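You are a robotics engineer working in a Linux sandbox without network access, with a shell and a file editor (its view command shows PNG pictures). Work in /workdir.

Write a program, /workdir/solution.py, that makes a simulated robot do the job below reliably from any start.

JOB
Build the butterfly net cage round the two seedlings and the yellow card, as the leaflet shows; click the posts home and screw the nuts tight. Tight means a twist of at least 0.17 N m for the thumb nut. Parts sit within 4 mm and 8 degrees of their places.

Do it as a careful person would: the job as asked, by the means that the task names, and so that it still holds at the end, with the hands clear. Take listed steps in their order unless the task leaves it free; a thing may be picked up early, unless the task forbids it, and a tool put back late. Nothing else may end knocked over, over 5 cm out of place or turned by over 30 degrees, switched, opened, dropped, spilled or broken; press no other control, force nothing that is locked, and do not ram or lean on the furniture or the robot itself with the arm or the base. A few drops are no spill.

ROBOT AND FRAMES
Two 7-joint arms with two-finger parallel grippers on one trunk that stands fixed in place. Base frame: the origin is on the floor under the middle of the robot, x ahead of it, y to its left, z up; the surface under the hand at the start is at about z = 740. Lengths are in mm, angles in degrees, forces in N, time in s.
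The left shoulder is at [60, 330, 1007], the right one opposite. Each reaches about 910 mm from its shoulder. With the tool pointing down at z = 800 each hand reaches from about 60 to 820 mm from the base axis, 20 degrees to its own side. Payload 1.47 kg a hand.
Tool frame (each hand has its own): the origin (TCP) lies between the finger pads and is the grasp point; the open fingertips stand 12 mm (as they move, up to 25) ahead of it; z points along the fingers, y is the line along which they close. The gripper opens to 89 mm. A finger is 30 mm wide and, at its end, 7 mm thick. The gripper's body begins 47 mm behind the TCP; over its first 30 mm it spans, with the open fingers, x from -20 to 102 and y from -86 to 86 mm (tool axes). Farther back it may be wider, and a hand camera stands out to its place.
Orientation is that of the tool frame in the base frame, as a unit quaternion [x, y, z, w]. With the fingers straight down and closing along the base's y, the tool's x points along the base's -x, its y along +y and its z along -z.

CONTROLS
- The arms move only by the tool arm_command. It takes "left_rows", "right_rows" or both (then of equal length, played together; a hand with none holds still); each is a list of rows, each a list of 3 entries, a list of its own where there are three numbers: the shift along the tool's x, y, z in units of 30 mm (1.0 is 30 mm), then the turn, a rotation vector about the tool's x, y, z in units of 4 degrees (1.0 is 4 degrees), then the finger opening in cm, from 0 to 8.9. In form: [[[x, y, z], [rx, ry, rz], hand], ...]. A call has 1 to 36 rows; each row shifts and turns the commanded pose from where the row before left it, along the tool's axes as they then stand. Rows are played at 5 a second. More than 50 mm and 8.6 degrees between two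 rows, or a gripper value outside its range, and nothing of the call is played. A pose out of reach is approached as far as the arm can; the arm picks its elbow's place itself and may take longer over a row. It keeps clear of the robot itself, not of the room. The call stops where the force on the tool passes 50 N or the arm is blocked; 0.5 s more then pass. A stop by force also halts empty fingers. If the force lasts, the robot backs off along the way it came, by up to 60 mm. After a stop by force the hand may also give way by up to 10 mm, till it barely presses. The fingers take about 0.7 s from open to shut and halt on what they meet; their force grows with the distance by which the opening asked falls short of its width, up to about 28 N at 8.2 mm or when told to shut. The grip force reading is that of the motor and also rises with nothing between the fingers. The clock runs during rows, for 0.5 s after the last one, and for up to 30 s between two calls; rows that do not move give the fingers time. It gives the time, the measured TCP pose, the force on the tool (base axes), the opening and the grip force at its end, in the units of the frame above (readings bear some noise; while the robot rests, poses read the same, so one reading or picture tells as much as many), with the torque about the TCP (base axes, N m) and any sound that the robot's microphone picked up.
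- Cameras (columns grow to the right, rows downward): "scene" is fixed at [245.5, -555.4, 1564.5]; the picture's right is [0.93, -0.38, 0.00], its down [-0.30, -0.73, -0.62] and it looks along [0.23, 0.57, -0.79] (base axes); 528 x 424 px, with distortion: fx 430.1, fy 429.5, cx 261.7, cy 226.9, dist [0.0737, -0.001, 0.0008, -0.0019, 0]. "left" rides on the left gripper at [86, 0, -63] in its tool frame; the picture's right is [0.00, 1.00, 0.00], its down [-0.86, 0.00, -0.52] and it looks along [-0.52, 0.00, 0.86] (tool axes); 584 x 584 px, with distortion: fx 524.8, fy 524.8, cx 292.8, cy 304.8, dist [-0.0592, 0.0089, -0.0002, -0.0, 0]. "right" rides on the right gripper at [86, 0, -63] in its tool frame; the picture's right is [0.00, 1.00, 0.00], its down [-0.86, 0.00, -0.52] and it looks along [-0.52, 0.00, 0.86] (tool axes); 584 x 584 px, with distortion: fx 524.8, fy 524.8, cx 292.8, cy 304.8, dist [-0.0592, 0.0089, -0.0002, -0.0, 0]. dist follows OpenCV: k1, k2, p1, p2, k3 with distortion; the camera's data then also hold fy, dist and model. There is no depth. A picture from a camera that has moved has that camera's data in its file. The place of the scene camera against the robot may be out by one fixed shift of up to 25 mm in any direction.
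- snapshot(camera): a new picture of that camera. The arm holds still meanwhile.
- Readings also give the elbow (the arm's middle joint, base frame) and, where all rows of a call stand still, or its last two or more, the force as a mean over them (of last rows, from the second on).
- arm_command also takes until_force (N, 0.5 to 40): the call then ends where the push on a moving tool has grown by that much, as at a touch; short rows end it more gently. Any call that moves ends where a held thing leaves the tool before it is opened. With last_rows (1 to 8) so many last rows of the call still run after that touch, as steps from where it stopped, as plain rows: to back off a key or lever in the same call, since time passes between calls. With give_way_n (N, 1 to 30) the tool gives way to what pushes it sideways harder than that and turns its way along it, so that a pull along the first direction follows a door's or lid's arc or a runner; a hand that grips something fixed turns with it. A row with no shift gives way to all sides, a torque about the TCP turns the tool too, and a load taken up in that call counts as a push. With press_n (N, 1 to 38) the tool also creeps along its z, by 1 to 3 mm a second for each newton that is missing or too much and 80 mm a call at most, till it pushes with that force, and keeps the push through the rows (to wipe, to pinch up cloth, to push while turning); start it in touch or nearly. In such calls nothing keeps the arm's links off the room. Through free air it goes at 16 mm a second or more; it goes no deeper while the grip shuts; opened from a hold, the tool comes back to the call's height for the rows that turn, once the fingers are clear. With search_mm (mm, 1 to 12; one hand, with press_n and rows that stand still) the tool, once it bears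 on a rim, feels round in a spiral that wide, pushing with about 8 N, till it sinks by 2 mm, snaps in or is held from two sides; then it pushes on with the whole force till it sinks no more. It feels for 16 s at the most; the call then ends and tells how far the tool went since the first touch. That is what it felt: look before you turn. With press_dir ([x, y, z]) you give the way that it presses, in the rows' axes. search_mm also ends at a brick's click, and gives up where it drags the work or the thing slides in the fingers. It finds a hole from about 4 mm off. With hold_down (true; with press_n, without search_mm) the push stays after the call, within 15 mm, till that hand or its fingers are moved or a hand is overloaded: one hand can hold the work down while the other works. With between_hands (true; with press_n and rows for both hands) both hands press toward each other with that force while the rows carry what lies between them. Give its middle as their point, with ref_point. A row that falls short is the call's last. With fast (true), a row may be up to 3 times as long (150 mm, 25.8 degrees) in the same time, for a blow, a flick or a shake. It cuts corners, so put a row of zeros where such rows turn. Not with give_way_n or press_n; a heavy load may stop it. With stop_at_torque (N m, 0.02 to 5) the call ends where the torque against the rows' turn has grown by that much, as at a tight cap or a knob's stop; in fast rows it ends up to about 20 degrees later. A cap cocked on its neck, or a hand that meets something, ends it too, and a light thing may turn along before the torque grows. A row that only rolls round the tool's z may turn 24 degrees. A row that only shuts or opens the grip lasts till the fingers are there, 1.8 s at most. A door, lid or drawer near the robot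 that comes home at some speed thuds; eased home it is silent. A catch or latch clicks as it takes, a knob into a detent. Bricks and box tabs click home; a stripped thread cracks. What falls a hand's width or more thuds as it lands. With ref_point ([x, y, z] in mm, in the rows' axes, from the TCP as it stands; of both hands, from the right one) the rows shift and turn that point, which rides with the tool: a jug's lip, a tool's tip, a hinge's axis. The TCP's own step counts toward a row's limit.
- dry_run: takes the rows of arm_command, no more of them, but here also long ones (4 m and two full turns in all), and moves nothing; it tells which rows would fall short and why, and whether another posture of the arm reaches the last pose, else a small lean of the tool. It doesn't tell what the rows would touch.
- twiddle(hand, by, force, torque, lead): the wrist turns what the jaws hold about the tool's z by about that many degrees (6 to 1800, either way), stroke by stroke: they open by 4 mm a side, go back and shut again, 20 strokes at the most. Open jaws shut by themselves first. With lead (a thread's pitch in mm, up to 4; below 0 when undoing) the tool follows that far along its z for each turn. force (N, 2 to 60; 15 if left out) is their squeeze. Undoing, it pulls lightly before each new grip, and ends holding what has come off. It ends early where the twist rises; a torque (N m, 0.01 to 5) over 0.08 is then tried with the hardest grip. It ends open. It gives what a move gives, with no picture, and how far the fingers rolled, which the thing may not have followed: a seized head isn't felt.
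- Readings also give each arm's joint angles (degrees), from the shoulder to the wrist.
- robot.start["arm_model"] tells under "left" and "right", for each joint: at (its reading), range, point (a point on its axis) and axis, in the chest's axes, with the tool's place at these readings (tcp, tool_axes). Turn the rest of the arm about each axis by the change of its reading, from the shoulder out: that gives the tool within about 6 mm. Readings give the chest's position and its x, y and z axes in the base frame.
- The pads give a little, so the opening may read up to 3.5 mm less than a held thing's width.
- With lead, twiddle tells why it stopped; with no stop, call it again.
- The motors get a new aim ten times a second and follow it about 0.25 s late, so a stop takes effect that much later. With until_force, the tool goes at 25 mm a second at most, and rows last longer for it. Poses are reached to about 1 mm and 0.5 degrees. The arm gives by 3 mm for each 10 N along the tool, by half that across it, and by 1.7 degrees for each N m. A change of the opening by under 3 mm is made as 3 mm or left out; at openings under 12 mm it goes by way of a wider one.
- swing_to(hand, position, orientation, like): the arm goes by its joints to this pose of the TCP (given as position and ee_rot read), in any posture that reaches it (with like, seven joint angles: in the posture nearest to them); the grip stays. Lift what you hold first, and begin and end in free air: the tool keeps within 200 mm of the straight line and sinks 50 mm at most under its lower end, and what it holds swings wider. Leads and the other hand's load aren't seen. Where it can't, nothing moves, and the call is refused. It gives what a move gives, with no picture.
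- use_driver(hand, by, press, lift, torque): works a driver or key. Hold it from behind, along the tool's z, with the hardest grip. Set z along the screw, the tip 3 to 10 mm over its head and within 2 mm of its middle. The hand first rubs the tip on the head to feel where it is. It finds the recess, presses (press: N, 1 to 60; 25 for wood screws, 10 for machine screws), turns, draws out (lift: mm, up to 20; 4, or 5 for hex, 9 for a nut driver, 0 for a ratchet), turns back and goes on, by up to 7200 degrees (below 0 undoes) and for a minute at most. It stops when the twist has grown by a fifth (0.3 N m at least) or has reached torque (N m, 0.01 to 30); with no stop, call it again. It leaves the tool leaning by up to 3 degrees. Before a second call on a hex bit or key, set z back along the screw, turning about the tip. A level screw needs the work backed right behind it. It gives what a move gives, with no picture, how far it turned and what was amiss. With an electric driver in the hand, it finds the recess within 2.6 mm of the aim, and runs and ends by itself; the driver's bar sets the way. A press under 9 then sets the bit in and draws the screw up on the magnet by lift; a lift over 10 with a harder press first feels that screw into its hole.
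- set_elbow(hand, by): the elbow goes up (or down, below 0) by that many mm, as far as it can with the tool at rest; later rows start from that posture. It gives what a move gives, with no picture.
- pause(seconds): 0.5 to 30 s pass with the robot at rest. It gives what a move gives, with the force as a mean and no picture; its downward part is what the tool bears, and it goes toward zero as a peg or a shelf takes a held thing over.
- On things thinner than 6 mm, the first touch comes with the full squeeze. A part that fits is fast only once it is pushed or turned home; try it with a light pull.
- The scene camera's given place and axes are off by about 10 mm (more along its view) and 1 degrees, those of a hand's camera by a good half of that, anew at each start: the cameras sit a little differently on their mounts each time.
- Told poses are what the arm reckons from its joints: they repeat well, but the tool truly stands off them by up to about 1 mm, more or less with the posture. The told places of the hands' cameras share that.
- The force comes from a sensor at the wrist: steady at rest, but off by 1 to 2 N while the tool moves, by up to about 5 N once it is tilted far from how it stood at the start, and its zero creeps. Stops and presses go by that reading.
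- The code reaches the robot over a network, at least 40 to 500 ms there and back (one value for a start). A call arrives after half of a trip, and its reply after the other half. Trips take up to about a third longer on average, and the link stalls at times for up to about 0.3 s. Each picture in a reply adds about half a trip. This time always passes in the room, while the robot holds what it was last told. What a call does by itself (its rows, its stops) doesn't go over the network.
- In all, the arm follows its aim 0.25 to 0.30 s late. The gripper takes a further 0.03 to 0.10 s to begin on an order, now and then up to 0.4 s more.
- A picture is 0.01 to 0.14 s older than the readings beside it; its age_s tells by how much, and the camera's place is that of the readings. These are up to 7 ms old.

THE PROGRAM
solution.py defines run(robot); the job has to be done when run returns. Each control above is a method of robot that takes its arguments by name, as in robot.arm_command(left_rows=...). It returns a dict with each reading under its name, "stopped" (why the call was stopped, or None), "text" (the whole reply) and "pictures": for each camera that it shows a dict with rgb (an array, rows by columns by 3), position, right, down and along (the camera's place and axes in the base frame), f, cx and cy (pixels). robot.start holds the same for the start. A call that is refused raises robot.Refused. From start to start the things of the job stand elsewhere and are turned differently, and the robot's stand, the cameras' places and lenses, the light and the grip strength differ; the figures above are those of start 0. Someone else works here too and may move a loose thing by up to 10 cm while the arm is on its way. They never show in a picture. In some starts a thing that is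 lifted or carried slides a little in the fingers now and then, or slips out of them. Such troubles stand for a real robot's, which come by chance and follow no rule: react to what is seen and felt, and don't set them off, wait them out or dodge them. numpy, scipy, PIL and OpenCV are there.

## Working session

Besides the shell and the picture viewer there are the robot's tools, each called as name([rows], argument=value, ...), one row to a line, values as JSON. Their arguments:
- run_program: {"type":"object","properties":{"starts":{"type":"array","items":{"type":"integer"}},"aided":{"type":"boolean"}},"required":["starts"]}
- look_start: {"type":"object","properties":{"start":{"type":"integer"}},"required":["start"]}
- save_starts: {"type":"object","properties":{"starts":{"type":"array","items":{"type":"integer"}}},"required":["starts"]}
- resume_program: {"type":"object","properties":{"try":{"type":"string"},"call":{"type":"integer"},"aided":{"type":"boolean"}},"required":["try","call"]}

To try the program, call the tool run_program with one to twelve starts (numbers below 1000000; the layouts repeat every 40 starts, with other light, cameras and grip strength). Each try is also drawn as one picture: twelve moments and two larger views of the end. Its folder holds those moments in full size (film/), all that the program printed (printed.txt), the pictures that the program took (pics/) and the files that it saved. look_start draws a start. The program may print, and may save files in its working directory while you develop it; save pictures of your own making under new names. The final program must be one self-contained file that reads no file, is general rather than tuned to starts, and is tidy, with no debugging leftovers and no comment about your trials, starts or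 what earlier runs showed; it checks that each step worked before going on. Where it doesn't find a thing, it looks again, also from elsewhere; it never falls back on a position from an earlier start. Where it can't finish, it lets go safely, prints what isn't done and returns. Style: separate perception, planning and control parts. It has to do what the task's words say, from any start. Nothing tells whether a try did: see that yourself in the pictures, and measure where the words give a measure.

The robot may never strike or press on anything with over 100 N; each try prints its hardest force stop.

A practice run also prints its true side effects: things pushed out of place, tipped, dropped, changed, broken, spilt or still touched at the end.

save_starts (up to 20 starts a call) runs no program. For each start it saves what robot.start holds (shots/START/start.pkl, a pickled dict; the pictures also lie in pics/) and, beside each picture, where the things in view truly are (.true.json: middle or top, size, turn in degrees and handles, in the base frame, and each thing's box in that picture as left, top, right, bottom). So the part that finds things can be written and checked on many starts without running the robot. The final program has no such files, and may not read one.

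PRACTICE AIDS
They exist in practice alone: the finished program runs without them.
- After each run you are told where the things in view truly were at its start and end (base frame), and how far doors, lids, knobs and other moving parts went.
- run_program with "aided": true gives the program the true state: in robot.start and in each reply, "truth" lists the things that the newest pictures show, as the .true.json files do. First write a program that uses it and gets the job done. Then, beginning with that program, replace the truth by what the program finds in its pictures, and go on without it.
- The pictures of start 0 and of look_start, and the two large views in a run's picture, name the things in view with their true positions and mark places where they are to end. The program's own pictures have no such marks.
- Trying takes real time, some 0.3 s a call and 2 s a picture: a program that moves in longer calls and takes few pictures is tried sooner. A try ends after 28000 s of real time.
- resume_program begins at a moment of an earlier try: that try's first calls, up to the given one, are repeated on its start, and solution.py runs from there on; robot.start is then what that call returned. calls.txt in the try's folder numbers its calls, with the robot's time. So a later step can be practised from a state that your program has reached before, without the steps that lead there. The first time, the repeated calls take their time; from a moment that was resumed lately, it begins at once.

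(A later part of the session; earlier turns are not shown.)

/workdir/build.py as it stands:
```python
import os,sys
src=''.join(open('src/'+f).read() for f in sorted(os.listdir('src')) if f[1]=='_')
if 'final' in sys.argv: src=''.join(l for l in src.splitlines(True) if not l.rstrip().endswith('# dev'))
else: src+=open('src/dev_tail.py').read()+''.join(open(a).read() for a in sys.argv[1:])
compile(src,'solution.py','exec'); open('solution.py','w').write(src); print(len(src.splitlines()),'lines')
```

run_program(starts=[357,317], aided=true)

```text
start 357: the program ran to its end; ended at 351 s after 232 calls; force stops 0; side effects: none; picture: runs/065_start357/film.png
truly, at the start (base frame, mm): yellow pest card middle [589.0, -435.0, 789.0], turned -90.0 degrees; cauliflower seedling middle [552.0, 95.0, 794.0], turned 18.0 degrees; cauliflower seedling middle [420.0, 154.0, 794.0], turned 66.0 degrees; long net panel middle [729.0, -340.0, 799.0], turned -90.0 degrees; long net panel middle [674.0, -340.0, 799.0], turned -90.0 degrees; short net panel middle [619.0, -305.0, 799.0], turned -90.0 degrees; short net panel middle [564.0, -305.0, 799.0], turned -90.0 degrees; net roof middle [679.0, 205.0, 771.0], turned -90.0 degrees; corner post middle [479.0, -240.0, 814.0], turned -90.0 degrees; corner post middle [479.0, -305.0, 814.0], turned -90.0 degrees; corner post middle [479.0, -370.0, 814.0], turned -90.0 degrees; corner post middle [479.0, -435.0, 814.0], turned -90.0 degrees; thumb nut middle [408.0, 39.0, 750.0], turned 29.0 degrees; thumb nut middle [449.0, 333.0, 757.0], turned -79.0 degrees; thumb nut middle [457.0, 49.0, 757.0], turned 20.0 degrees; thumb nut middle [409.0, 257.0, 750.0], turned -89.0 degrees
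truly, at the end (base frame, mm): yellow pest card middle [613.0, -69.0, 794.0], turned 0.0 degrees; cauliflower seedling middle [615.0, -22.0, 799.0], turned 32.0 degrees; cauliflower seedling middle [615.0, -117.0, 799.0], turned 21.0 degrees; long net panel middle [729.0, -340.0, 799.0], turned -90.0 degrees; long net panel middle [674.0, -340.0, 799.0], turned -90.0 degrees; short net panel middle [619.0, -305.0, 799.0], turned -90.0 degrees; short net panel middle [564.0, -305.0, 799.0], turned -90.0 degrees; net roof middle [679.0, 205.0, 771.0], turned -90.0 degrees; corner post middle [479.0, -240.0, 814.0], turned -90.0 degrees; corner post middle [479.0, -305.0, 814.0], turned -90.0 degrees; corner post middle [479.0, -370.0, 814.0], turned -90.0 degrees; corner post middle [479.0, -435.0, 814.0], turned -90.0 degrees; thumb nut middle [408.0, 39.0, 750.0], turned 29.0 degrees; thumb nut middle [449.0, 333.0, 757.0], turned -79.0 degrees; thumb nut middle [457.0, 49.0, 757.0], turned 20.0 degrees; thumb nut middle [409.0, 257.0, 750.0], turned -89.0 degrees
Not done: 4 x corner post, 2 x short panel, 2 x long panel, 1 x roof, 4 x thumb nut.

start 317: the program ran to its end; ended at 310 s after 231 calls; force stops 0; side effects: none; picture: runs/065_start317/film.png
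truly, at the start (base frame, mm): yellow pest card middle [589.0, -435.0, 789.0], turned -90.0 degrees; cauliflower seedling middle [552.0, 95.0, 794.0], turned 18.0 degrees; cauliflower seedling middle [420.0, 153.0, 794.0], turned 66.0 degrees; long net panel middle [729.0, -340.0, 799.0], turned -90.0 degrees; long net panel middle [674.0, -340.0, 799.0], turned -90.0 degrees; short net panel middle [619.0, -305.0, 799.0], turned -90.0 degrees; short net panel middle [564.0, -305.0, 799.0], turned -90.0 degrees; net roof middle [679.0, 205.0, 771.0], turned -90.0 degrees; corner post middle [479.0, -240.0, 814.0], turned -90.0 degrees; corner post middle [479.0, -305.0, 814.0], turned -90.0 degrees; corner post middle [479.0, -370.0, 814.0], turned -90.0 degrees; corner post middle [479.0, -435.0, 814.0], turned -90.0 degrees; thumb nut middle [408.0, 39.0, 750.0], turned 29.0 degrees; thumb nut middle [449.0, 333.0, 757.0], turned -79.0 degrees; thumb nut middle [457.0, 49.0, 757.0], turned 20.0 degrees; thumb nut middle [409.0, 256.0, 750.0], turned -89.0 degrees
truly, at the end (base frame, mm): yellow pest card middle [615.0, -71.0, 794.0], turned 0.0 degrees; cauliflower seedling middle [615.0, -22.0, 799.0], turned 33.0 degrees; cauliflower seedling middle [615.0, -118.0, 799.0], turned 21.0 degrees; long net panel middle [729.0, -340.0, 799.0], turned -90.0 degrees; long net panel middle [674.0, -340.0, 799.0], turned -90.0 degrees; short net panel middle [619.0, -305.0, 799.0], turned -90.0 degrees; short net panel middle [564.0, -305.0, 799.0], turned -90.0 degrees; net roof middle [679.0, 205.0, 771.0], turned -90.0 degrees; corner post middle [479.0, -240.0, 814.0], turned -90.0 degrees; corner post middle [479.0, -305.0, 814.0], turned -90.0 degrees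; corner post middle [479.0, -370.0, 814.0], turned -90.0 degrees; corner post middle [479.0, -435.0, 814.0], turned -90.0 degrees; thumb nut middle [408.0, 39.0, 750.0], turned 29.0 degrees; thumb nut middle [449.0, 333.0, 757.0], turned -79.0 degrees; thumb nut middle [457.0, 49.0, 757.0], turned 20.0 degrees; thumb nut middle [409.0, 256.0, 750.0], turned -89.0 degrees
Not done: 4 x corner post, 2 x short panel, 2 x long panel, 1 x roof, 4 x thumb nut.
```

```bash
cd /workdir; for s in 357 317; do echo == $s; tail -n +21 runs/065_start$s/log.txt; done
```

```text
== 357
#86 t116 take yellow card right 0.30 [ 590.  -435.2  809.1] 90.04 [ 0. -0.  0.]
#91 t124 examined yellow card [0.00 0.89/0] [-0.2  1.3  0. ] [ 0.   0.  -0.1]
#101 t137 examined twice yellow card [0.00 0.70/0] [-1.2 -1.3  0. ] 0.00
#121 t164 looked round [ 590.  -435.2  768.2] 4 [0.87 0.82/85]
#121 t164 found yellow card [ 590.3 -434.8  787.2] 0
#131 t189 gripped 2.70 [-0.5  0.1  0.2] [-0.3 -0.2  0.2] [  3.  26. -16. 111.  10.  44.  72.]
#136 t197 held [1.00 0.79/19] [-1.9  0.1 -0.9] [ 0.1  1.4 -0. ] 2.70
#136 t197 cage [1.00 0.98/201] [0.8 0.  1.7] -0.06
#144 t210 lowered 3.56 [0.7 0.  1.1] [ 0.4 -0.3  3.6]
#145 t213 pressed 3.56 [-1.  -0.3  6.1]
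#153 t224 cage [0.99 0.95/329] [-0.3  0.2 -0. ] -0.05
#153 t224 seated yellow card [0.91 0.85/50] [ 0.1 -0.4  0.5] [-0.1  0.2 -0.1]
#154 t224 take seedling right -0.20 [552.   95.1 798.2] -135.00 [ 0. -0.  0.]
#159 t236 examined seedling [0.86 0.74/35] [ 0.5 -0.7  0. ] [0. 0. 0.]
#171 t254 gripped 48.70 [-0.4  0.2  0. ] [-0.5 -0.1 -0.2] [ 31.  47.  14.  78. -12.  56.   2.]
#176 t259 held [0.84 0.70/26] [0.2 0.2 0.2] [ 0.1 -0.2  0. ] 48.70
#176 t259 cage [0.96 0.88/104] [-0.1 -0.8  0.1] -0.03
#184 t271 lowered -0.70 [-0.3  0.   0.5] [ 0.3  0.2 -0.7]
#192 t280 cage [0.99 0.97/281] [ 0.2  0.3 -0.1] 0.01
#192 t280 seated seedling [0.55 0.42/14] [ 0.4 -0.3  0.1] [ 0.2  0.4 -0. ]
#194 t290 take seedling left 0.00 [419.3 153.2 798.2] 150.00 [-4.  -6.9  0. ]
#199 t298 examined seedling [0.77 0.60/28] [-0.3  0.1  0. ] [0. 0. 0.]
#210 t315 gripped 49.10 [-0.3 -0.2  0.5] [ 0.4 -0.2  0.1] [ -4.   2.  30. 150.  -2.  20.  -3.]
#215 t322 held [0.83 0.74/31] [-1.4 -0.1  0.5] [-0.   0.1  0. ] 49.10
#215 t322 cage [1.00 0.96/117] [-1.4  0.6 -1.4] 0.13
#223 t334 lowered -0.08 [-0.3 -0.8  0.5] [ 0.4 -0.1 -0.1]
#231 t343 cage [0.91 0.82/241] [ 0.3 -0.  -0.4] -0.05
#231 t343 seated seedling [0.72 0.57/25] [-0.6 -0.6  1. ] [ 0.5 -0.5  0. ]
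== 317
#86 t103 take yellow card right 0.30 [ 588.8 -435.8  810.2] 90.00 [ 0. -0.  0.]
#91 t110 examined yellow card [0.00 0.89/0] [-0.5  0.   0. ] [ 0.   0.  -0.4]
#101 t122 examined twice yellow card [0.00 0.88/0] [-0.5 -0.4  0. ] 0.00
#121 t147 looked round [ 588.8 -435.8  769.3] 4 [0.89 0.85/87]
#121 t147 found yellow card [ 588.9 -436.2  788.3] 0
#132 t172 gripped 2.90 [0.1 0.  0. ] [-0.   0.2 -0.5] [ 34.  36. -50. 110.  36.  51.  55.]
#137 t179 held [0.91 0.70/19] [ 0.7 -0.   0.6] [-0.  -0.4 -0. ] 2.90
#137 t179 cage [1.00 0.98/205] [ 0.2 -1.6  0.1] -0.26
#145 t191 lowered 0.15 [-0.3 -0.1  0.5] [0.  0.2 0.2]
#153 t199 cage [0.99 0.96/330] [0.2 0.  0. ] 0.05
#153 t199 seated yellow card [0.96 0.89/53] [-0.1  0.4 -0.3] [ 0.2 -0.2  0.1]
#154 t199 take seedling right -0.20 [552.5  95.1 799.4] -135.00 [ 0. -0.  0.]
#159 t209 examined seedling [0.86 0.72/36] [-0.2 -2.1  0. ] [0. 0. 0.]
#172 t226 gripped 48.80 [0.2 0.  0.1] [ 0.6 -0.3  0.2] [ 54.  47. -18.  78.  16.  57. -13.]
#177 t230 held [0.82 0.69/29] [-1.4  0.   0.5] [0.  0.9 0. ] 48.80
#177 t230 cage [0.99 0.94/101] [ 0.1 -0.1  0.1] 0.02
#182 t238 lowered 0.41 [0.3 0.3 0.3] [0.5 0.7 0.4]
#190 t246 cage [0.99 0.98/281] [-0.2  0.  -0.4] -0.03
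#190 t246 seated seedling [0.57 0.30/15] [ 0.2 -0.   0.7] [0.1 0.2 0. ]
#192 t255 take seedling left 0.00 [419.7 153.5 799.3] 150.00 [-4.  -6.9  0. ]
#197 t262 examined seedling [0.77 0.61/28] [-0.6  0.1  0. ] [0. 0. 0.]
#212 t282 gripped 49.20 [-1.1  0.3 -0.4] [ 0.2 -0.3  0.3] [ -3.   2.  29. 150.  -1.  20.  -3.]
#217 t288 held [0.95 0.86/25] [-0.7 -0.   0.4] [0. 0. 0.] 49.20
#217 t288 cage [0.96 0.82/108] [-0.5  1.7  0.3] 0.24
#222 t296 lowered 0.64 [-0.8  0.  -0.2] [ 0.4 -0.2  0.6]
#230 t303 cage [0.92 0.83/257] [ 0.3 -0.1 -0.1] -0.03
#230 t303 seated seedling [0.75 0.58/26] [-0.5 -0.2  1.1] [ 0.1 -0.4  0. ]
```

```bash
cd /workdir && python3 build.py final && cp solution.py sol_066.py && awk 'length>120' solution.py | wc -l; grep -nE "dev|note\(|keep\(|DEBUG|LAST|pickle|open\(|truth|TODO" solution.py; python3 -m pyflakes solution.py 2>&1 | head; diff sol_062.py solution.py; head -40 solution.py; ls runs | sed 's/.*start//' | sort -n | uniq | tr '\n' ' '
```

```text
2523 lines
0
609:    def _keep(self, key, make):
619:        return self._keep(TINTS[tint], lambda: TINTS[tint](*cv2.split(self.colours())))
622:        return self._keep(MARKS[mark],
python3.13: No module named pyflakes
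903a904,914
> def close_up_pose(part, views, scene, guesses, within=10):
>     """The best pose from close by. There, a pot's fit is spoilt if the board's height is off by a mm or two."""
>     results = [best_pose(part, views, scene, guesses, within)]
>     pose, fit = results[0]
>     if part.kind is SEEDLING and tilt_of(pose) < 1 and fit.share < 0.75:
>         for rise in (-2.0, -1.0, 1.0, 2.0):
>             raised, fit = fit_part(part, views, scene, shift(z=rise) @ pose)
>             results.append((shift(z=-rise) @ raised, fit))
>     return max(results, key=lambda result: result[1].share)
> 
> 
1076c1087
<     """A part that has come to lie anyhow near a point, or None."""
---
>     """A part that has come to lie anyhow near a point, or None. One that seems to be on its head is upright."""
1094c1105
<     if fit.share > 0.62 and fit.matched > 70 and is_new(middle):
---
>     if fit.share > 0.62 and fit.matched > 70 and is_new(middle) and tilt_of(middle) < 172:
2045c2056
<             pose, fit = best_pose(part, [view], self.scene, [part.pose], 4)
---
>             pose, fit = close_up_pose(part, [view], self.scene, [part.pose], 4)
2057,2062c2068,2078
<             pose, fit = best_pose(part, views, self.scene, [part.pose, *others])
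<         if fit.share < 0.6:
<             self.scene.loose.remove(part)
<             self.search(part.kind, part.middle)
<             raise Moved(f"a {part.kind.name} is not where it was")
<         part.pose = pose
---
>             pose, fit = close_up_pose(part, views, self.scene, [part.pose, *others])
>         part.pose = pose if fit.share >= 0.6 else self.find_again(part)
> 
>     def find_again(self, part):
>         """Search afresh for a part that does not show well from close by; returns its pose if it has not moved."""
>         self.scene.loose.remove(part)
>         for found in self.search(part.kind, part.middle):
>             if is_at(found, part.pose):
>                 self.scene.loose[self.scene.loose.index(found)] = part
>                 return found.pose
>         raise Moved(f"a {part.kind.name} is not where it was")
"""Build the butterfly net cage round the two seedlings and the yellow card.

The file has six parts: geometry, the kit (shapes and seats), perception (hand cameras),
planning (grasps and paths), control (arms) and the job (the leaflet's steps).
Lengths are in mm, angles in degrees, forces in N. A pose is a 4 x 4 matrix.
"""
import itertools
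from contextlib import suppress
from dataclasses import dataclass, field, replace
from functools import cached_property, lru_cache

import cv2
import numpy as np
from scipy import ndimage
from scipy.spatial.transform import Rotation


# ======================================================================================
# Geometry
# ======================================================================================

UP = np.array([0.0, 0.0, 1.0])
TOOL_DOWN = np.diag([-1.0, 1.0, -1.0, 1.0])


def shift(x=0.0, y=0.0, z=0.0):
    pose = np.eye(4)
    pose[:3, 3] = x, y, z
    return pose


def turn(x=0.0, y=0.0, z=0.0):
    """The pose of a turn about the origin, given as a rotation vector."""
    pose = np.eye(4)
    pose[:3, :3] = cv2.Rodrigues(np.radians(np.array([x, y, z], float)))[0]
    return pose


def inverse(pose):
    result = np.eye(4)
0 1 2 6 7 14 16 21 22 24 29 41 42 43 45 48 49 50 51 52 53 66 67 69 70 76 78 89 90 100 101 102 103 104 105 106 107 108 109 132 133 150 161 163 165 170 173 176 177 185 191 192 196 198 200 202 204 206 207 208 209 211 212 214 215 218 219 220 221 222 223 224 226 228 230 233 240 241 242 243 244 245 246 247 248 249 250 251 252 253 254 255 256 257 258 259 260 262 267 281 283 284 285 290 291 299 300 302 306 307 308 313 317 321 323 324 330 331 339 349 351 355 357 363 365 369 370 372 374 375 377 
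```

run_program(starts=[400,401,402,403,404,405,406,407,408,409,410,411])

```text
start 400: the program ran to its end; ended at 3060 s after 1529 calls; force stops 1, the hardest at 50 N; side effects: none; picture: runs/066_start400/film.png
truly, at the start (base frame, mm): yellow pest card middle [489.0, -385.0, 789.0], turned -90.0 degrees; cauliflower seedling middle [439.0, 170.0, 794.0], turned -90.0 degrees; cauliflower seedling middle [370.0, 54.0, 794.0], turned 178.0 degrees; long net panel middle [629.0, -290.0, 799.0], turned -90.0 degrees; long net panel middle [574.0, -290.0, 799.0], turned -90.0 degrees; short net panel middle [519.0, -255.0, 799.0], turned -90.0 degrees; short net panel middle [464.0, -255.0, 799.0], turned -90.0 degrees; net roof middle [579.0, 255.0, 771.0], turned -90.0 degrees; corner post middle [379.0, -190.0, 814.0], turned -90.0 degrees; corner post middle [379.0, -255.0, 814.0], turned -90.0 degrees; corner post middle [379.0, -320.0, 814.0], turned -90.0 degrees; corner post middle [379.0, -385.0, 814.0], turned -90.0 degrees; thumb nut middle [441.0, 369.0, 757.0], turned -46.0 degrees; thumb nut middle [348.0, 418.0, 751.0], turned -13.0 degrees; thumb nut middle [394.0, 392.0, 757.0], turned -23.0 degrees; thumb nut middle [342.0, 187.0, 757.0], turned 1.0 degrees
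truly, at the end (base frame, mm): yellow pest card middle [524.0, -18.0, 794.0], turned -2.0 degrees; cauliflower seedling middle [523.0, -64.0, 799.0], turned -168.0 degrees; cauliflower seedling middle [526.0, 29.0, 799.0], turned 175.0 degrees; long net panel middle [465.0, -16.0, 817.0], turned -92.0 degrees; long net panel middle [584.0, -19.0, 817.0], turned -92.0 degrees; short net panel middle [528.0, 78.0, 817.0], turned 178.0 degrees; short net panel middle [522.0, -112.0, 817.0], turned 178.0 degrees; net roof middle [526.0, -18.0, 880.0], turned -92.0 degrees; corner post middle [587.0, 76.0, 820.0], turned -2.0 degrees; corner post middle [581.0, -114.0, 820.0], turned -92.0 degrees; corner post middle [461.0, -110.0, 820.0], turned -92.0 degrees; corner post middle [467.0, 79.0, 820.0], turned -1.0 degrees; thumb nut middle [461.0, -110.0, 879.0], turned 163.0 degrees; thumb nut middle [587.0, 76.0, 879.0], turned -147.0 degrees; thumb nut middle [467.0, 79.0, 879.0], turned -97.0 degrees; thumb nut middle [581.0, -114.0, 879.0], turned -134.0 degrees
Planning again: a seedling is not where it was.
The cage is built.

start 401: the program ran to its end; ended at 1267 s after 766 calls; force stops 1, the hardest at 50 N; side effects: none; picture: runs/066_start401/film.png
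truly, at the start (base frame, mm): yellow pest card middle [639.0, -235.0, 789.0], turned -90.0 degrees; cauliflower seedling middle [589.0, 320.0, 794.0], turned -90.0 degrees; cauliflower seedling middle [589.0, 410.0, 794.0], turned -50.0 degrees; long net panel middle [779.0, -140.0, 799.0], turned -90.0 degrees; long net panel middle [724.0, -140.0, 799.0], turned -90.0 degrees; short net panel middle [669.0, -105.0, 799.0], turned -90.0 degrees; short net panel middle [614.0, -105.0, 799.0], turned -90.0 degrees; net roof middle [729.0, 405.0, 771.0], turned -90.0 degrees; corner post middle [529.0, -40.0, 814.0], turned -90.0 degrees; corner post middle [529.0, -105.0, 814.0], turned -90.0 degrees; corner post middle [529.0, -170.0, 814.0], turned -90.0 degrees; corner post middle [529.0, -235.0, 814.0], turned -90.0 degrees; thumb nut middle [513.0, 444.0, 757.0], turned -8.0 degrees; thumb nut middle [459.0, 513.0, 750.0], turned 51.0 degrees; thumb nut middle [592.0, 499.0, 757.0], turned 8.0 degrees; thumb nut middle [456.0, 188.0, 747.0], turned -133.0 degrees
truly, at the end (base frame, mm): yellow pest card middle [666.0, 127.0, 794.0], turned 180.0 degrees; cauliflower seedling middle [668.0, 178.0, 799.0], turned -30.0 degrees; cauliflower seedling middle [665.0, 83.0, 799.0], turned -155.0 degrees; long net panel middle [781.0, -141.0, 799.0], turned -90.0 degrees; long net panel middle [726.0, -141.0, 799.0], turned -90.0 degrees; short net panel middle [668.0, -69.0, 774.0], turned -90.0 degrees; short net panel middle [666.0, 225.0, 817.0], turned 0.0 degrees; net roof middle [731.0, 404.0, 771.0], turned -90.0 degrees; corner post middle [606.0, 36.0, 820.0], turned 180.0 degrees; corner post middle [727.0, 225.0, 820.0], turned 0.0 degrees; corner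 post middle [726.0, 35.0, 820.0], turned -1.0 degrees; corner post middle [607.0, 226.0, 820.0], turned 0.0 degrees; thumb nut middle [515.0, 443.0, 757.0], turned -8.0 degrees; thumb nut middle [507.0, 49.0, 757.0], turned 13.0 degrees; thumb nut middle [594.0, 498.0, 757.0], turned 8.0 degrees; thumb nut middle [456.0, 188.0, 747.0], turned -133.0 degrees
Trying again: the right arm did not get there: stopped in row 5 (right hand): the held thing left the tool; the commanded pose is now the measured one.
Planning again: a short panel has to be taken in another way.
Trying again: the hand met something on its way to a part.
Planning again: a short panel is not where it was.
Trying again: the hand met something on its way to a part.
Planning again: a short panel is not where it was.
Giving up: a step does not succeed.
Not done: 1 x short panel, 2 x long panel, 1 x roof, 4 x thumb nut, the last tightening of the nuts.

start 402: the program ran to its end; ended at 2247 s after 1436 calls; force stops 0; side effects: none; picture: runs/066_start402/film.png
truly, at the start (base frame, mm): yellow pest card middle [539.0, -385.0, 789.0], turned -90.0 degrees; cauliflower seedling middle [489.0, 170.0, 794.0], turned -90.0 degrees; cauliflower seedling middle [436.0, -39.0, 794.0], turned -97.0 degrees; long net panel middle [679.0, -290.0, 799.0], turned -90.0 degrees; long net panel middle [624.0, -290.0, 799.0], turned -90.0 degrees; short net panel middle [569.0, -255.0, 799.0], turned -90.0 degrees; short net panel middle [514.0, -255.0, 799.0], turned -90.0 degrees; net roof middle [629.0, 255.0, 771.0], turned -90.0 degrees; corner post middle [429.0, -190.0, 814.0], turned -90.0 degrees; corner post middle [429.0, -255.0, 814.0], turned -90.0 degrees; corner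 post middle [429.0, -320.0, 814.0], turned -90.0 degrees; corner post middle [429.0, -385.0, 814.0], turned -90.0 degrees; thumb nut middle [429.0, 404.0, 757.0], turned -87.0 degrees; thumb nut middle [479.0, 323.0, 757.0], turned 12.0 degrees; thumb nut middle [465.0, 260.0, 757.0], turned 131.0 degrees; thumb nut middle [485.0, 425.0, 752.0], turned -180.0 degrees
truly, at the end (base frame, mm): yellow pest card middle [561.0, -22.0, 794.0], turned 0.0 degrees; cauliflower seedling middle [562.0, 22.0, 799.0], turned -75.0 degrees; cauliflower seedling middle [561.0, -72.0, 799.0], turned -111.0 degrees; long net panel middle [501.0, -25.0, 817.0], turned -90.0 degrees; long net panel middle [621.0, -24.0, 818.0], turned -90.0 degrees; short net panel middle [561.0, -119.0, 818.0], turned -180.0 degrees; short net panel middle [561.0, 70.0, 817.0], turned 180.0 degrees; net roof middle [561.0, -25.0, 880.0], turned -90.0 degrees; corner post middle [621.0, 70.0, 820.0], turned 0.0 degrees; corner post middle [621.0, -120.0, 820.0], turned 180.0 degrees; corner post middle [501.0, -120.0, 820.0], turned -90.0 degrees; corner post middle [501.0, 70.0, 819.0], turned 90.0 degrees; thumb nut middle [501.0, 70.0, 879.0], turned -149.0 degrees; thumb nut middle [621.0, 70.0, 880.0], turned -16.0 degrees; thumb nut middle [501.0, -120.0, 879.0], turned -12.0 degrees; thumb nut middle [621.0, -120.0, 880.0], turned -144.0 degrees
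Trying again: the right arm did not get there: stopped in row 8 (right hand): the held thing left the tool; the commanded pose is now the measured one.
Planning again: a thumb nut has to be taken in another way.
Planning again: a thumb nut has to be taken in another way.
The cage is built.

start 403: the program ran to its end; ended at 2495 s after 1454 calls; force stops 0; side effects: none; picture: runs/066_start403/film.png
truly, at the start (base frame, mm): yellow pest card middle [639.0, -235.0, 789.0], turned -90.0 degrees; cauliflower seedling middle [611.0, 296.0, 794.0], turned 76.0 degrees; cauliflower seedling middle [522.0, 246.0, 794.0], turned -77.0 degrees; long net panel middle [779.0, -140.0, 799.0], turned -90.0 degrees; long net panel middle [724.0, -140.0, 799.0], turned -90.0 degrees; short net panel middle [669.0, -105.0, 799.0], turned -90.0 degrees; short net panel middle [614.0, -105.0, 799.0], turned -90.0 degrees; net roof middle [729.0, 405.0, 771.0], turned -90.0 degrees; corner post middle [529.0, -40.0, 814.0], turned -90.0 degrees; corner post middle [529.0, -105.0, 814.0], turned -90.0 degrees; corner post middle [529.0, -170.0, 814.0], turned -90.0 degrees; corner post middle [529.0, -235.0, 814.0], turned -90.0 degrees; thumb nut middle [554.0, 529.0, 757.0], turned 68.0 degrees; thumb nut middle [470.0, 347.0, 757.0], turned 178.0 degrees; thumb nut middle [454.0, 228.0, 747.0], turned -9.0 degrees; thumb nut middle [570.0, 409.0, 757.0], turned 39.0 degrees
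truly, at the end (base frame, mm): yellow pest card middle [667.0, 136.0, 794.0], turned 171.0 degrees; cauliflower seedling middle [674.0, 183.0, 799.0], turned 128.0 degrees; cauliflower seedling middle [661.0, 89.0, 799.0], turned -130.0 degrees; long net panel middle [608.0, 144.0, 817.0], turned -98.0 degrees; long net panel middle [726.0, 128.0, 818.0], turned -98.0 degrees; short net panel middle [654.0, 43.0, 818.0], turned 172.0 degrees; short net panel middle [681.0, 230.0, 817.0], turned -8.0 degrees; net roof middle [668.0, 136.0, 880.0], turned -98.0 degrees; corner post middle [714.0, 33.0, 820.0], turned -98.0 degrees; corner post middle [740.0, 222.0, 820.0], turned -8.0 degrees; corner post middle [622.0, 238.0, 819.0], turned -8.0 degrees; corner post middle [595.0, 50.0, 820.0], turned -98.0 degrees; thumb nut middle [714.0, 33.0, 880.0], turned -65.0 degrees; thumb nut middle [740.0, 222.0, 879.0], turned 122.0 degrees; thumb nut middle [595.0, 50.0, 879.0], turned -166.0 degrees; thumb nut middle [622.0, 238.0, 879.0], turned -6.0 degrees
The cage is built.

start 404: the program ran to its end; ended at 2766 s after 1638 calls; force stops 1, the hardest at 50 N; side effects: none; picture: runs/066_start404/film.png
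truly, at the start (base frame, mm): yellow pest card middle [639.0, -385.0, 789.0], turned -90.0 degrees; cauliflower seedling middle [589.0, 170.0, 794.0], turned -90.0 degrees; cauliflower seedling middle [494.0, 395.0, 794.0], turned -90.0 degrees; long net panel middle [779.0, -290.0, 799.0], turned -90.0 degrees; long net panel middle [724.0, -290.0, 799.0], turned -90.0 degrees; short net panel middle [669.0, -255.0, 799.0], turned -90.0 degrees; short net panel middle [614.0, -255.0, 799.0], turned -90.0 degrees; net roof middle [729.0, 255.0, 771.0], turned -90.0 degrees; corner post middle [529.0, -190.0, 814.0], turned -90.0 degrees; corner post middle [529.0, -255.0, 814.0], turned -90.0 degrees; corner post middle [529.0, -320.0, 814.0], turned -90.0 degrees; corner post middle [529.0, -385.0, 814.0], turned -90.0 degrees; thumb nut middle [528.0, -81.0, 757.0], turned -153.0 degrees; thumb nut middle [524.0, 102.0, 757.0], turned 86.0 degrees; thumb nut middle [602.0, 346.0, 757.0], turned -60.0 degrees; thumb nut middle [498.0, 163.0, 757.0], turned -157.0 degrees
truly, at the end (base frame, mm): yellow pest card middle [654.0, -14.0, 794.0], turned -4.0 degrees; cauliflower seedling middle [650.0, -58.0, 799.0], turned -156.0 degrees; cauliflower seedling middle [658.0, 35.0, 799.0], turned -48.0 degrees; long net panel middle [595.0, -8.0, 817.0], turned -94.0 degrees; long net panel middle [715.0, -14.0, 817.0], turned -94.0 degrees; short net panel middle [648.0, -106.0, 817.0], turned 177.0 degrees; short net panel middle [660.0, 84.0, 817.0], turned 176.0 degrees; net roof middle [653.0, -11.0, 880.0], turned -94.0 degrees; corner post middle [720.0, 80.0, 820.0], turned -4.0 degrees; corner post middle [600.0, 87.0, 819.0], turned -3.0 degrees;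 corner post middle [588.0, -102.0, 820.0], turned -4.0 degrees; thumb nut middle [588.0, -102.0, 879.0], turned 99.0 degrees; thumb nut middle [600.0, 87.0, 879.0], turned 48.0 degrees; thumb nut middle [720.0, 80.0, 879.0], turned -149.0 degrees
Trying again: the left arm did not get there: out of reach.
The cage is built.

start 405: the program ran to its end; ended at 2568 s after 1491 calls; force stops 0; side effects: none; picture: runs/066_start405/film.png
truly, at the start (base frame, mm): yellow pest card middle [639.0, -235.0, 789.0], turned -90.0 degrees; cauliflower seedling middle [542.0, 240.0, 794.0], turned -177.0 degrees; cauliflower seedling middle [472.0, 225.0, 794.0], turned -175.0 degrees; long net panel middle [779.0, -140.0, 799.0], turned -90.0 degrees; long net panel middle [724.0, -140.0, 799.0], turned -90.0 degrees; short net panel middle [669.0, -105.0, 799.0], turned -90.0 degrees; short net panel middle [614.0, -105.0, 799.0], turned -90.0 degrees; net roof middle [729.0, 405.0, 771.0], turned -90.0 degrees; corner post middle [529.0, -40.0, 814.0], turned -90.0 degrees; corner post middle [529.0, -105.0, 814.0], turned -90.0 degrees; corner post middle [529.0, -170.0, 814.0], turned -90.0 degrees; corner post middle [529.0, -235.0, 814.0], turned -90.0 degrees; thumb nut middle [522.0, 2.0, 757.0], turned 40.0 degrees; thumb nut middle [473.0, 131.0, 757.0], turned 29.0 degrees; thumb nut middle [629.0, 331.0, 757.0], turned -3.0 degrees; thumb nut middle [549.0, 552.0, 757.0], turned 33.0 degrees
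truly, at the end (base frame, mm): yellow pest card middle [658.0, 145.0, 794.0], turned 178.0 degrees; cauliflower seedling middle [655.0, 100.0, 799.0], turned 135.0 degrees; cauliflower seedling middle [660.0, 193.0, 799.0], turned -103.0 degrees; long net panel middle [598.0, 148.0, 817.0], turned -92.0 degrees; long net panel middle [717.0, 144.0, 818.0], turned -92.0 degrees; short net panel middle [653.0, 51.0, 818.0], turned 178.0 degrees; short net panel middle [662.0, 241.0, 817.0], turned -2.0 degrees; net roof middle [657.0, 146.0, 880.0], turned -93.0 degrees; corner post middle [714.0, 48.0, 820.0], turned -92.0 degrees; corner post middle [721.0, 238.0, 820.0], turned -2.0 degrees; corner post middle [601.0, 243.0, 819.0], turned -2.0 degrees; corner post middle [594.0, 53.0, 820.0], turned -92.0 degrees; thumb nut middle [594.0, 53.0, 879.0], turned -33.0 degrees; thumb nut middle [601.0, 243.0, 879.0], turned 12.0 degrees; thumb nut middle [721.0, 238.0, 879.0], turned -73.0 degrees; thumb nut middle [713.0, 48.0, 880.0], turned -89.0 degrees
The cage is built.

start 406: the program ran to its end; ended at 2508 s after 1496 calls; force stops 0; side effects: none; picture: runs/066_start406/film.png
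truly, at the start (base frame, mm): yellow pest card middle [539.0, -385.0, 789.0], turned -90.0 degrees; cauliflower seedling middle [456.0, 173.0, 794.0], turned 27.0 degrees; cauliflower seedling middle [507.0, 289.0, 794.0], turned -7.0 degrees; long net panel middle [679.0, -290.0, 799.0], turned -90.0 degrees; long net panel middle [624.0, -290.0, 799.0], turned -90.0 degrees; short net panel middle [569.0, -255.0, 799.0], turned -90.0 degrees; short net panel middle [514.0, -255.0, 799.0], turned -90.0 degrees; net roof middle [629.0, 255.0, 771.0], turned -90.0 degrees; corner post middle [429.0, -190.0, 814.0], turned -90.0 degrees; corner post middle [429.0, -255.0, 814.0], turned -90.0 degrees; corner post middle [429.0, -320.0, 814.0], turned -90.0 degrees; corner post middle [429.0, -385.0, 814.0], turned -90.0 degrees; thumb nut middle [384.0, 19.0, 757.0], turned -6.0 degrees; thumb nut middle [409.0, 347.0, 757.0], turned -167.0 degrees; thumb nut middle [391.0, 397.0, 757.0], turned -179.0 degrees; thumb nut middle [370.0, 101.0, 757.0], turned -11.0 degrees
truly, at the end (base frame, mm): yellow pest card middle [558.0, -31.0, 794.0], turned -2.0 degrees; cauliflower seedling middle [560.0, 18.0, 799.0], turned 41.0 degrees; cauliflower seedling middle [557.0, -75.0, 799.0], turned -68.0 degrees; long net panel middle [497.0, -27.0, 817.0], turned -92.0 degrees; long net panel middle [618.0, -30.0, 818.0], turned -92.0 degrees; short net panel middle [554.0, -123.0, 818.0], turned 178.0 degrees; short net panel middle [561.0, 67.0, 817.0], turned 178.0 degrees; net roof middle [558.0, -29.0, 880.0], turned -92.0 degrees; corner post middle [614.0, -125.0, 820.0], turned 178.0 degrees; corner post middle [621.0, 65.0, 820.0], turned -2.0 degrees; corner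 post middle [501.0, 69.0, 819.0], turned -2.0 degrees; corner post middle [494.0, -121.0, 819.0], turned -2.0 degrees; thumb nut middle [614.0, -125.0, 880.0], turned -153.0 degrees; thumb nut middle [501.0, 69.0, 879.0], turned 166.0 degrees; thumb nut middle [494.0, -121.0, 879.0], turned -14.0 degrees; thumb nut middle [621.0, 65.0, 879.0], turned -28.0 degrees
The cage is built.

start 407: the program ran to its end; ended at 2792 s after 1548 calls; force stops 1, the hardest at 51 N; side effects: none; picture: runs/066_start407/film.png
truly, at the start (base frame, mm): yellow pest card middle [489.0, -435.0, 789.0], turned -90.0 degrees; cauliflower seedling middle [439.0, 120.0, 794.0], turned -90.0 degrees; cauliflower seedling middle [398.0, 189.0, 794.0], turned -172.0 degrees; long net panel middle [629.0, -340.0, 799.0], turned -90.0 degrees; long net panel middle [574.0, -340.0, 799.0], turned -90.0 degrees; short net panel middle [519.0, -305.0, 799.0], turned -90.0 degrees; short net panel middle [464.0, -305.0, 799.0], turned -90.0 degrees; net roof middle [579.0, 205.0, 771.0], turned -90.0 degrees; corner post middle [379.0, -240.0, 814.0], turned -90.0 degrees; corner post middle [379.0, -305.0, 814.0], turned -90.0 degrees; corner post middle [379.0, -370.0, 814.0], turned -90.0 degrees; corner post middle [379.0, -435.0, 814.0], turned -90.0 degrees; thumb nut middle [374.0, 131.0, 757.0], turned 69.0 degrees; thumb nut middle [325.0, 48.0, 757.0], turned -166.0 degrees; thumb nut middle [308.0, 180.0, 750.0], turned -19.0 degrees; thumb nut middle [360.0, -34.0, 757.0], turned 154.0 degrees
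truly, at the end (base frame, mm): yellow pest card middle [527.0, -69.0, 794.0], turned -1.0 degrees; cauliflower seedling middle [525.0, -118.0, 799.0], turned -122.0 degrees; cauliflower seedling middle [528.0, -24.0, 799.0], turned 155.0 degrees; long net panel middle [466.0, -71.0, 817.0], turned 89.0 degrees; long net panel middle [586.0, -72.0, 818.0], turned 89.0 degrees; short net panel middle [525.0, -166.0, 818.0], turned 179.0 degrees; short net panel middle [528.0, 24.0, 817.0], turned 179.0 degrees; net roof middle [526.0, -71.0, 880.0], turned -91.0 degrees; corner post middle [465.0, -166.0, 820.0], turned -91.0 degrees; corner post middle [467.0, 24.0, 819.0], turned 89.0 degrees; thumb nut middle [585.0, -167.0, 880.0], turned -86.0 degrees; thumb nut middle [465.0, -166.0, 879.0], turned 43.0 degrees
Trying again: the thumb nut is not in the fingers.
Planning again: a thumb nut is not where it was.
The cage is built.

start 408: the program ran to its end; ended at 2458 s after 1534 calls; force stops 1, the hardest at 54 N; side effects: none; picture: runs/066_start408/film.png
truly, at the start (base frame, mm): yellow pest card middle [439.0, -285.0, 789.0], turned -90.0 degrees; cauliflower seedling middle [389.0, 270.0, 794.0], turned -90.0 degrees; cauliflower seedling middle [327.0, 480.0, 794.0], turned -5.0 degrees; long net panel middle [579.0, -190.0, 799.0], turned -90.0 degrees; long net panel middle [524.0, -190.0, 799.0], turned -90.0 degrees; short net panel middle [469.0, -155.0, 799.0], turned -90.0 degrees; short net panel middle [414.0, -155.0, 799.0], turned -90.0 degrees; net roof middle [529.0, 355.0, 771.0], turned -90.0 degrees; corner post middle [329.0, -90.0, 814.0], turned -90.0 degrees; corner post middle [329.0, -155.0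, 814.0], turned -90.0 degrees; corner post middle [329.0, -220.0, 814.0], turned -90.0 degrees; corner post middle [329.0, -285.0, 814.0], turned -90.0 degrees; thumb nut middle [346.0, -23.0, 757.0], turned -101.0 degrees; thumb nut middle [387.0, 411.0, 757.0], turned 118.0 degrees; thumb nut middle [360.0, 326.0, 757.0], turned -171.0 degrees; thumb nut middle [251.0, 206.0, 747.0], turned 59.0 degrees
truly, at the end (base frame, mm): yellow pest card middle [454.0, 91.0, 794.0], turned 177.0 degrees; cauliflower seedling middle [457.0, 138.0, 799.0], turned -80.0 degrees; cauliflower seedling middle [451.0, 44.0, 799.0], turned -95.0 degrees; long net panel middle [394.0, 94.0, 817.0], turned -93.0 degrees; long net panel middle [514.0, 88.0, 818.0], turned -93.0 degrees; short net panel middle [448.0, -4.0, 818.0], turned -3.0 degrees; short net panel middle [460.0, 186.0, 817.0], turned -3.0 degrees; net roof middle [454.0, 92.0, 880.0], turned -93.0 degrees; corner post middle [389.0, 0.0, 819.0], turned -93.0 degrees; corner post middle [520.0, 182.0, 819.0], turned -3.0 degrees; corner post middle [400.0, 189.0, 819.0], turned -2.0 degrees; thumb nut middle [400.0, 189.0, 879.0], turned 22.0 degrees; thumb nut middle [520.0, 183.0, 879.0], turned 126.0 degrees; thumb nut middle [389.0, 0.0, 879.0], turned -23.0 degrees
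Trying again: the left arm did not get there: stopped in row 12 (left hand): the held thing left the tool; the commanded pose is now the measured one.
The cage is built.

start 409: the program ran to its end; ended at 2770 s after 1488 calls; force stops 2, the hardest at 68 N; side effects: none; picture: runs/066_start409/film.png
truly, at the start (base frame, mm): yellow pest card middle [539.0, -335.0, 789.0], turned -90.0 degrees; cauliflower seedling middle [445.0, 63.0, 794.0], turned 90.0 degrees; cauliflower seedling middle [459.0, 263.0, 794.0], turned 46.0 degrees; long net panel middle [679.0, -240.0, 799.0], turned -90.0 degrees; long net panel middle [624.0, -240.0, 799.0], turned -90.0 degrees; short net panel middle [569.0, -205.0, 799.0], turned -90.0 degrees; short net panel middle [514.0, -205.0, 799.0], turned -90.0 degrees; net roof middle [629.0, 305.0, 771.0], turned -90.0 degrees; corner post middle [429.0, -140.0, 814.0], turned -90.0 degrees; corner post middle [429.0, -205.0, 814.0], turned -90.0 degrees; corner post middle [429.0, -270.0, 814.0], turned -90.0 degrees; corner post middle [429.0, -335.0, 814.0], turned -90.0 degrees; thumb nut middle [688.0, 89.0, 757.0], turned -135.0 degrees; thumb nut middle [412.0, 331.0, 757.0], turned 28.0 degrees; thumb nut middle [345.0, 57.0, 752.0], turned -95.0 degrees; thumb nut middle [436.0, 446.0, 757.0], turned -23.0 degrees
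truly, at the end (base frame, mm): yellow pest card middle [585.0, 268.0, 794.0], turned -11.0 degrees; cauliflower seedling middle [561.0, 233.0, 800.0], turned 56.0 degrees; cauliflower seedling middle [594.0, 311.0, 799.0], turned 49.0 degrees; long net panel middle [525.0, 278.0, 817.0], turned -101.0 degrees; long net panel middle [643.0, 254.0, 817.0], turned -102.0 degrees; short net panel middle [603.0, 359.0, 817.0], turned 169.0 degrees; short net panel middle [566.0, 172.0, 817.0], turned 169.0 degrees; net roof middle [586.0, 265.0, 881.0], turned -101.0 degrees; corner post middle [662.0, 346.0, 820.0], turned -11.0 degrees; corner post middle [624.0, 160.0, 820.0], turned -101.0 degrees; corner post middle [507.0, 184.0, 820.0], turned -101.0 degrees; corner post middle [544.0, 370.0, 820.0], turned -11.0 degrees; thumb nut middle [624.0, 160.0, 880.0], turned 148.0 degrees; thumb nut middle [662.0, 346.0, 880.0], turned 7.0 degrees; thumb nut middle [561.0, 551.0, 762.0], turned 64.0 degrees; thumb nut middle [507.0, 184.0, 880.0], turned -161.0 degrees
Trying again: the thumb nut has not stayed in its seat.
Planning again: a thumb nut is not where it was.
Planning again: a thumb nut has to be taken in another way.
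Planning again: a thumb nut has to be taken in another way.
Trying again: the right arm did not get there: stopped in row 2 (right hand): the held thing left the tool; the commanded pose is now the measured one.
Planning again: a thumb nut has to be taken in another way.
Trying again: the right arm did not get there: stopped in row 5 (right hand): the held thing left the tool; the commanded pose is now the measured one.
Trying again: the right arm did not get there: stopped in row 14 (right hand): the held thing left the tool; the commanded pose is now the measured one.
Planning again: a thumb nut is not where it was.
Giving up: a step does not succeed.
Not done: 1 x thumb nut, the last tightening of the nuts.

start 410: the program ran to its end; ended at 2533 s after 1486 calls; force stops 1, the hardest at 50 N; side effects: none; picture: runs/066_start410/film.png
truly, at the start (base frame, mm): yellow pest card middle [639.0, -335.0, 789.0], turned -90.0 degrees; cauliflower seedling middle [596.0, 201.0, 794.0], turned 76.0 degrees; cauliflower seedling middle [596.0, 504.0, 764.0], turned -41.0 degrees; long net panel middle [779.0, -240.0, 799.0], turned -90.0 degrees; long net panel middle [724.0, -240.0, 799.0], turned -90.0 degrees; short net panel middle [669.0, -205.0, 799.0], turned -90.0 degrees; short net panel middle [614.0, -205.0, 799.0], turned -90.0 degrees; net roof middle [729.0, 305.0, 771.0], turned -90.0 degrees; corner post middle [529.0, -140.0, 814.0], turned -90.0 degrees; corner post middle [529.0, -205.0, 814.0], turned -90.0 degrees; corner post middle [529.0, -270.0, 814.0], turned -90.0 degrees; corner post middle [529.0, -335.0, 814.0], turned -90.0 degrees; thumb nut middle [529.0, 312.0, 757.0], turned 118.0 degrees; thumb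 nut middle [776.0, 165.0, 757.0], turned -21.0 degrees; thumb nut middle [603.0, 355.0, 757.0], turned -174.0 degrees; thumb nut middle [471.0, 65.0, 757.0], turned 34.0 degrees
truly, at the end (base frame, mm): yellow pest card middle [663.0, 40.0, 794.0], turned -2.0 degrees; cauliflower seedling middle [662.0, -12.0, 799.0], turned 13.0 degrees; cauliflower seedling middle [665.0, 83.0, 799.0], turned -122.0 degrees; long net panel middle [603.0, 38.0, 817.0], turned -92.0 degrees; long net panel middle [724.0, 35.0, 817.0], turned -92.0 degrees; short net panel middle [659.0, -58.0, 817.0], turned 178.0 degrees; short net panel middle [668.0, 132.0, 817.0], turned -2.0 degrees; net roof middle [663.0, 38.0, 880.0], turned -92.0 degrees; corner post middle [720.0, -61.0, 820.0], turned 178.0 degrees; corner post middle [727.0, 129.0, 820.0], turned -2.0 degrees; corner post middle [600.0, -56.0, 820.0], turned 178.0 degrees; corner post middle [607.0, 134.0, 820.0], turned -2.0 degrees; thumb nut middle [727.0, 129.0, 879.0], turned 69.0 degrees; thumb nut middle [600.0, -56.0, 879.0], turned -105.0 degrees; thumb nut middle [607.0, 134.0, 879.0], turned 163.0 degrees; thumb nut middle [720.0, -61.0, 879.0], turned -87.0 degrees
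Planning again: a long panel has to be taken in another way.
The cage is built.

start 411: the program ran to its end; ended at 2450 s after 1403 calls; force stops 1, the hardest at 50 N; side effects: none; picture: runs/066_start411/film.png
truly, at the start (base frame, mm): yellow pest card middle [639.0, -385.0, 789.0], turned -90.0 degrees; cauliflower seedling middle [589.0, 170.0, 794.0], turned -90.0 degrees; cauliflower seedling middle [589.0, 356.0, 794.0], turned -33.0 degrees; long net panel middle [779.0, -290.0, 799.0], turned -90.0 degrees; long net panel middle [724.0, -290.0, 799.0], turned -90.0 degrees; short net panel middle [669.0, -255.0, 799.0], turned -90.0 degrees; short net panel middle [614.0, -255.0, 799.0], turned -90.0 degrees; net roof middle [729.0, 255.0, 771.0], turned -90.0 degrees; corner post middle [529.0, -190.0, 814.0], turned -90.0 degrees; corner post middle [529.0, -255.0, 814.0], turned -90.0 degrees; corner post middle [529.0, -320.0, 814.0], turned -90.0 degrees; corner post middle [529.0, -385.0, 814.0], turned -90.0 degrees; thumb nut middle [457.0, 88.0, 750.0], turned 82.0 degrees; thumb nut middle [485.0, 132.0, 757.0], turned -177.0 degrees; thumb nut middle [471.0, 28.0, 757.0], turned 153.0 degrees; thumb nut middle [524.0, 407.0, 757.0], turned 169.0 degrees
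truly, at the end (base frame, mm): yellow pest card middle [660.0, -18.0, 794.0], turned -1.0 degrees; cauliflower seedling middle [661.0, 29.0, 799.0], turned -16.0 degrees; cauliflower seedling middle [659.0, -65.0, 799.0], turned -109.0 degrees; long net panel middle [600.0, -17.0, 817.0], turned -91.0 degrees; long net panel middle [719.0, -18.0, 818.0], turned -91.0 degrees; short net panel middle [658.0, -112.0, 818.0], turned 179.0 degrees; short net panel middle [661.0, 78.0, 817.0], turned 179.0 degrees; net roof middle [658.0, -18.0, 880.0], turned -91.0 degrees; corner post middle [721.0, 76.0, 820.0], turned -1.0 degrees; corner post middle [601.0, 78.0, 819.0], turned -1.0 degrees; corner post middle [598.0, -112.0, 820.0], turned -1.0 degrees; thumb nut middle [601.0, 78.0, 879.0], turned 127.0 degrees; thumb nut middle [721.0, 76.0, 879.0], turned 132.0 degrees; thumb nut middle [598.0, -112.0, 879.0], turned 21.0 degrees
The cage is built.
```

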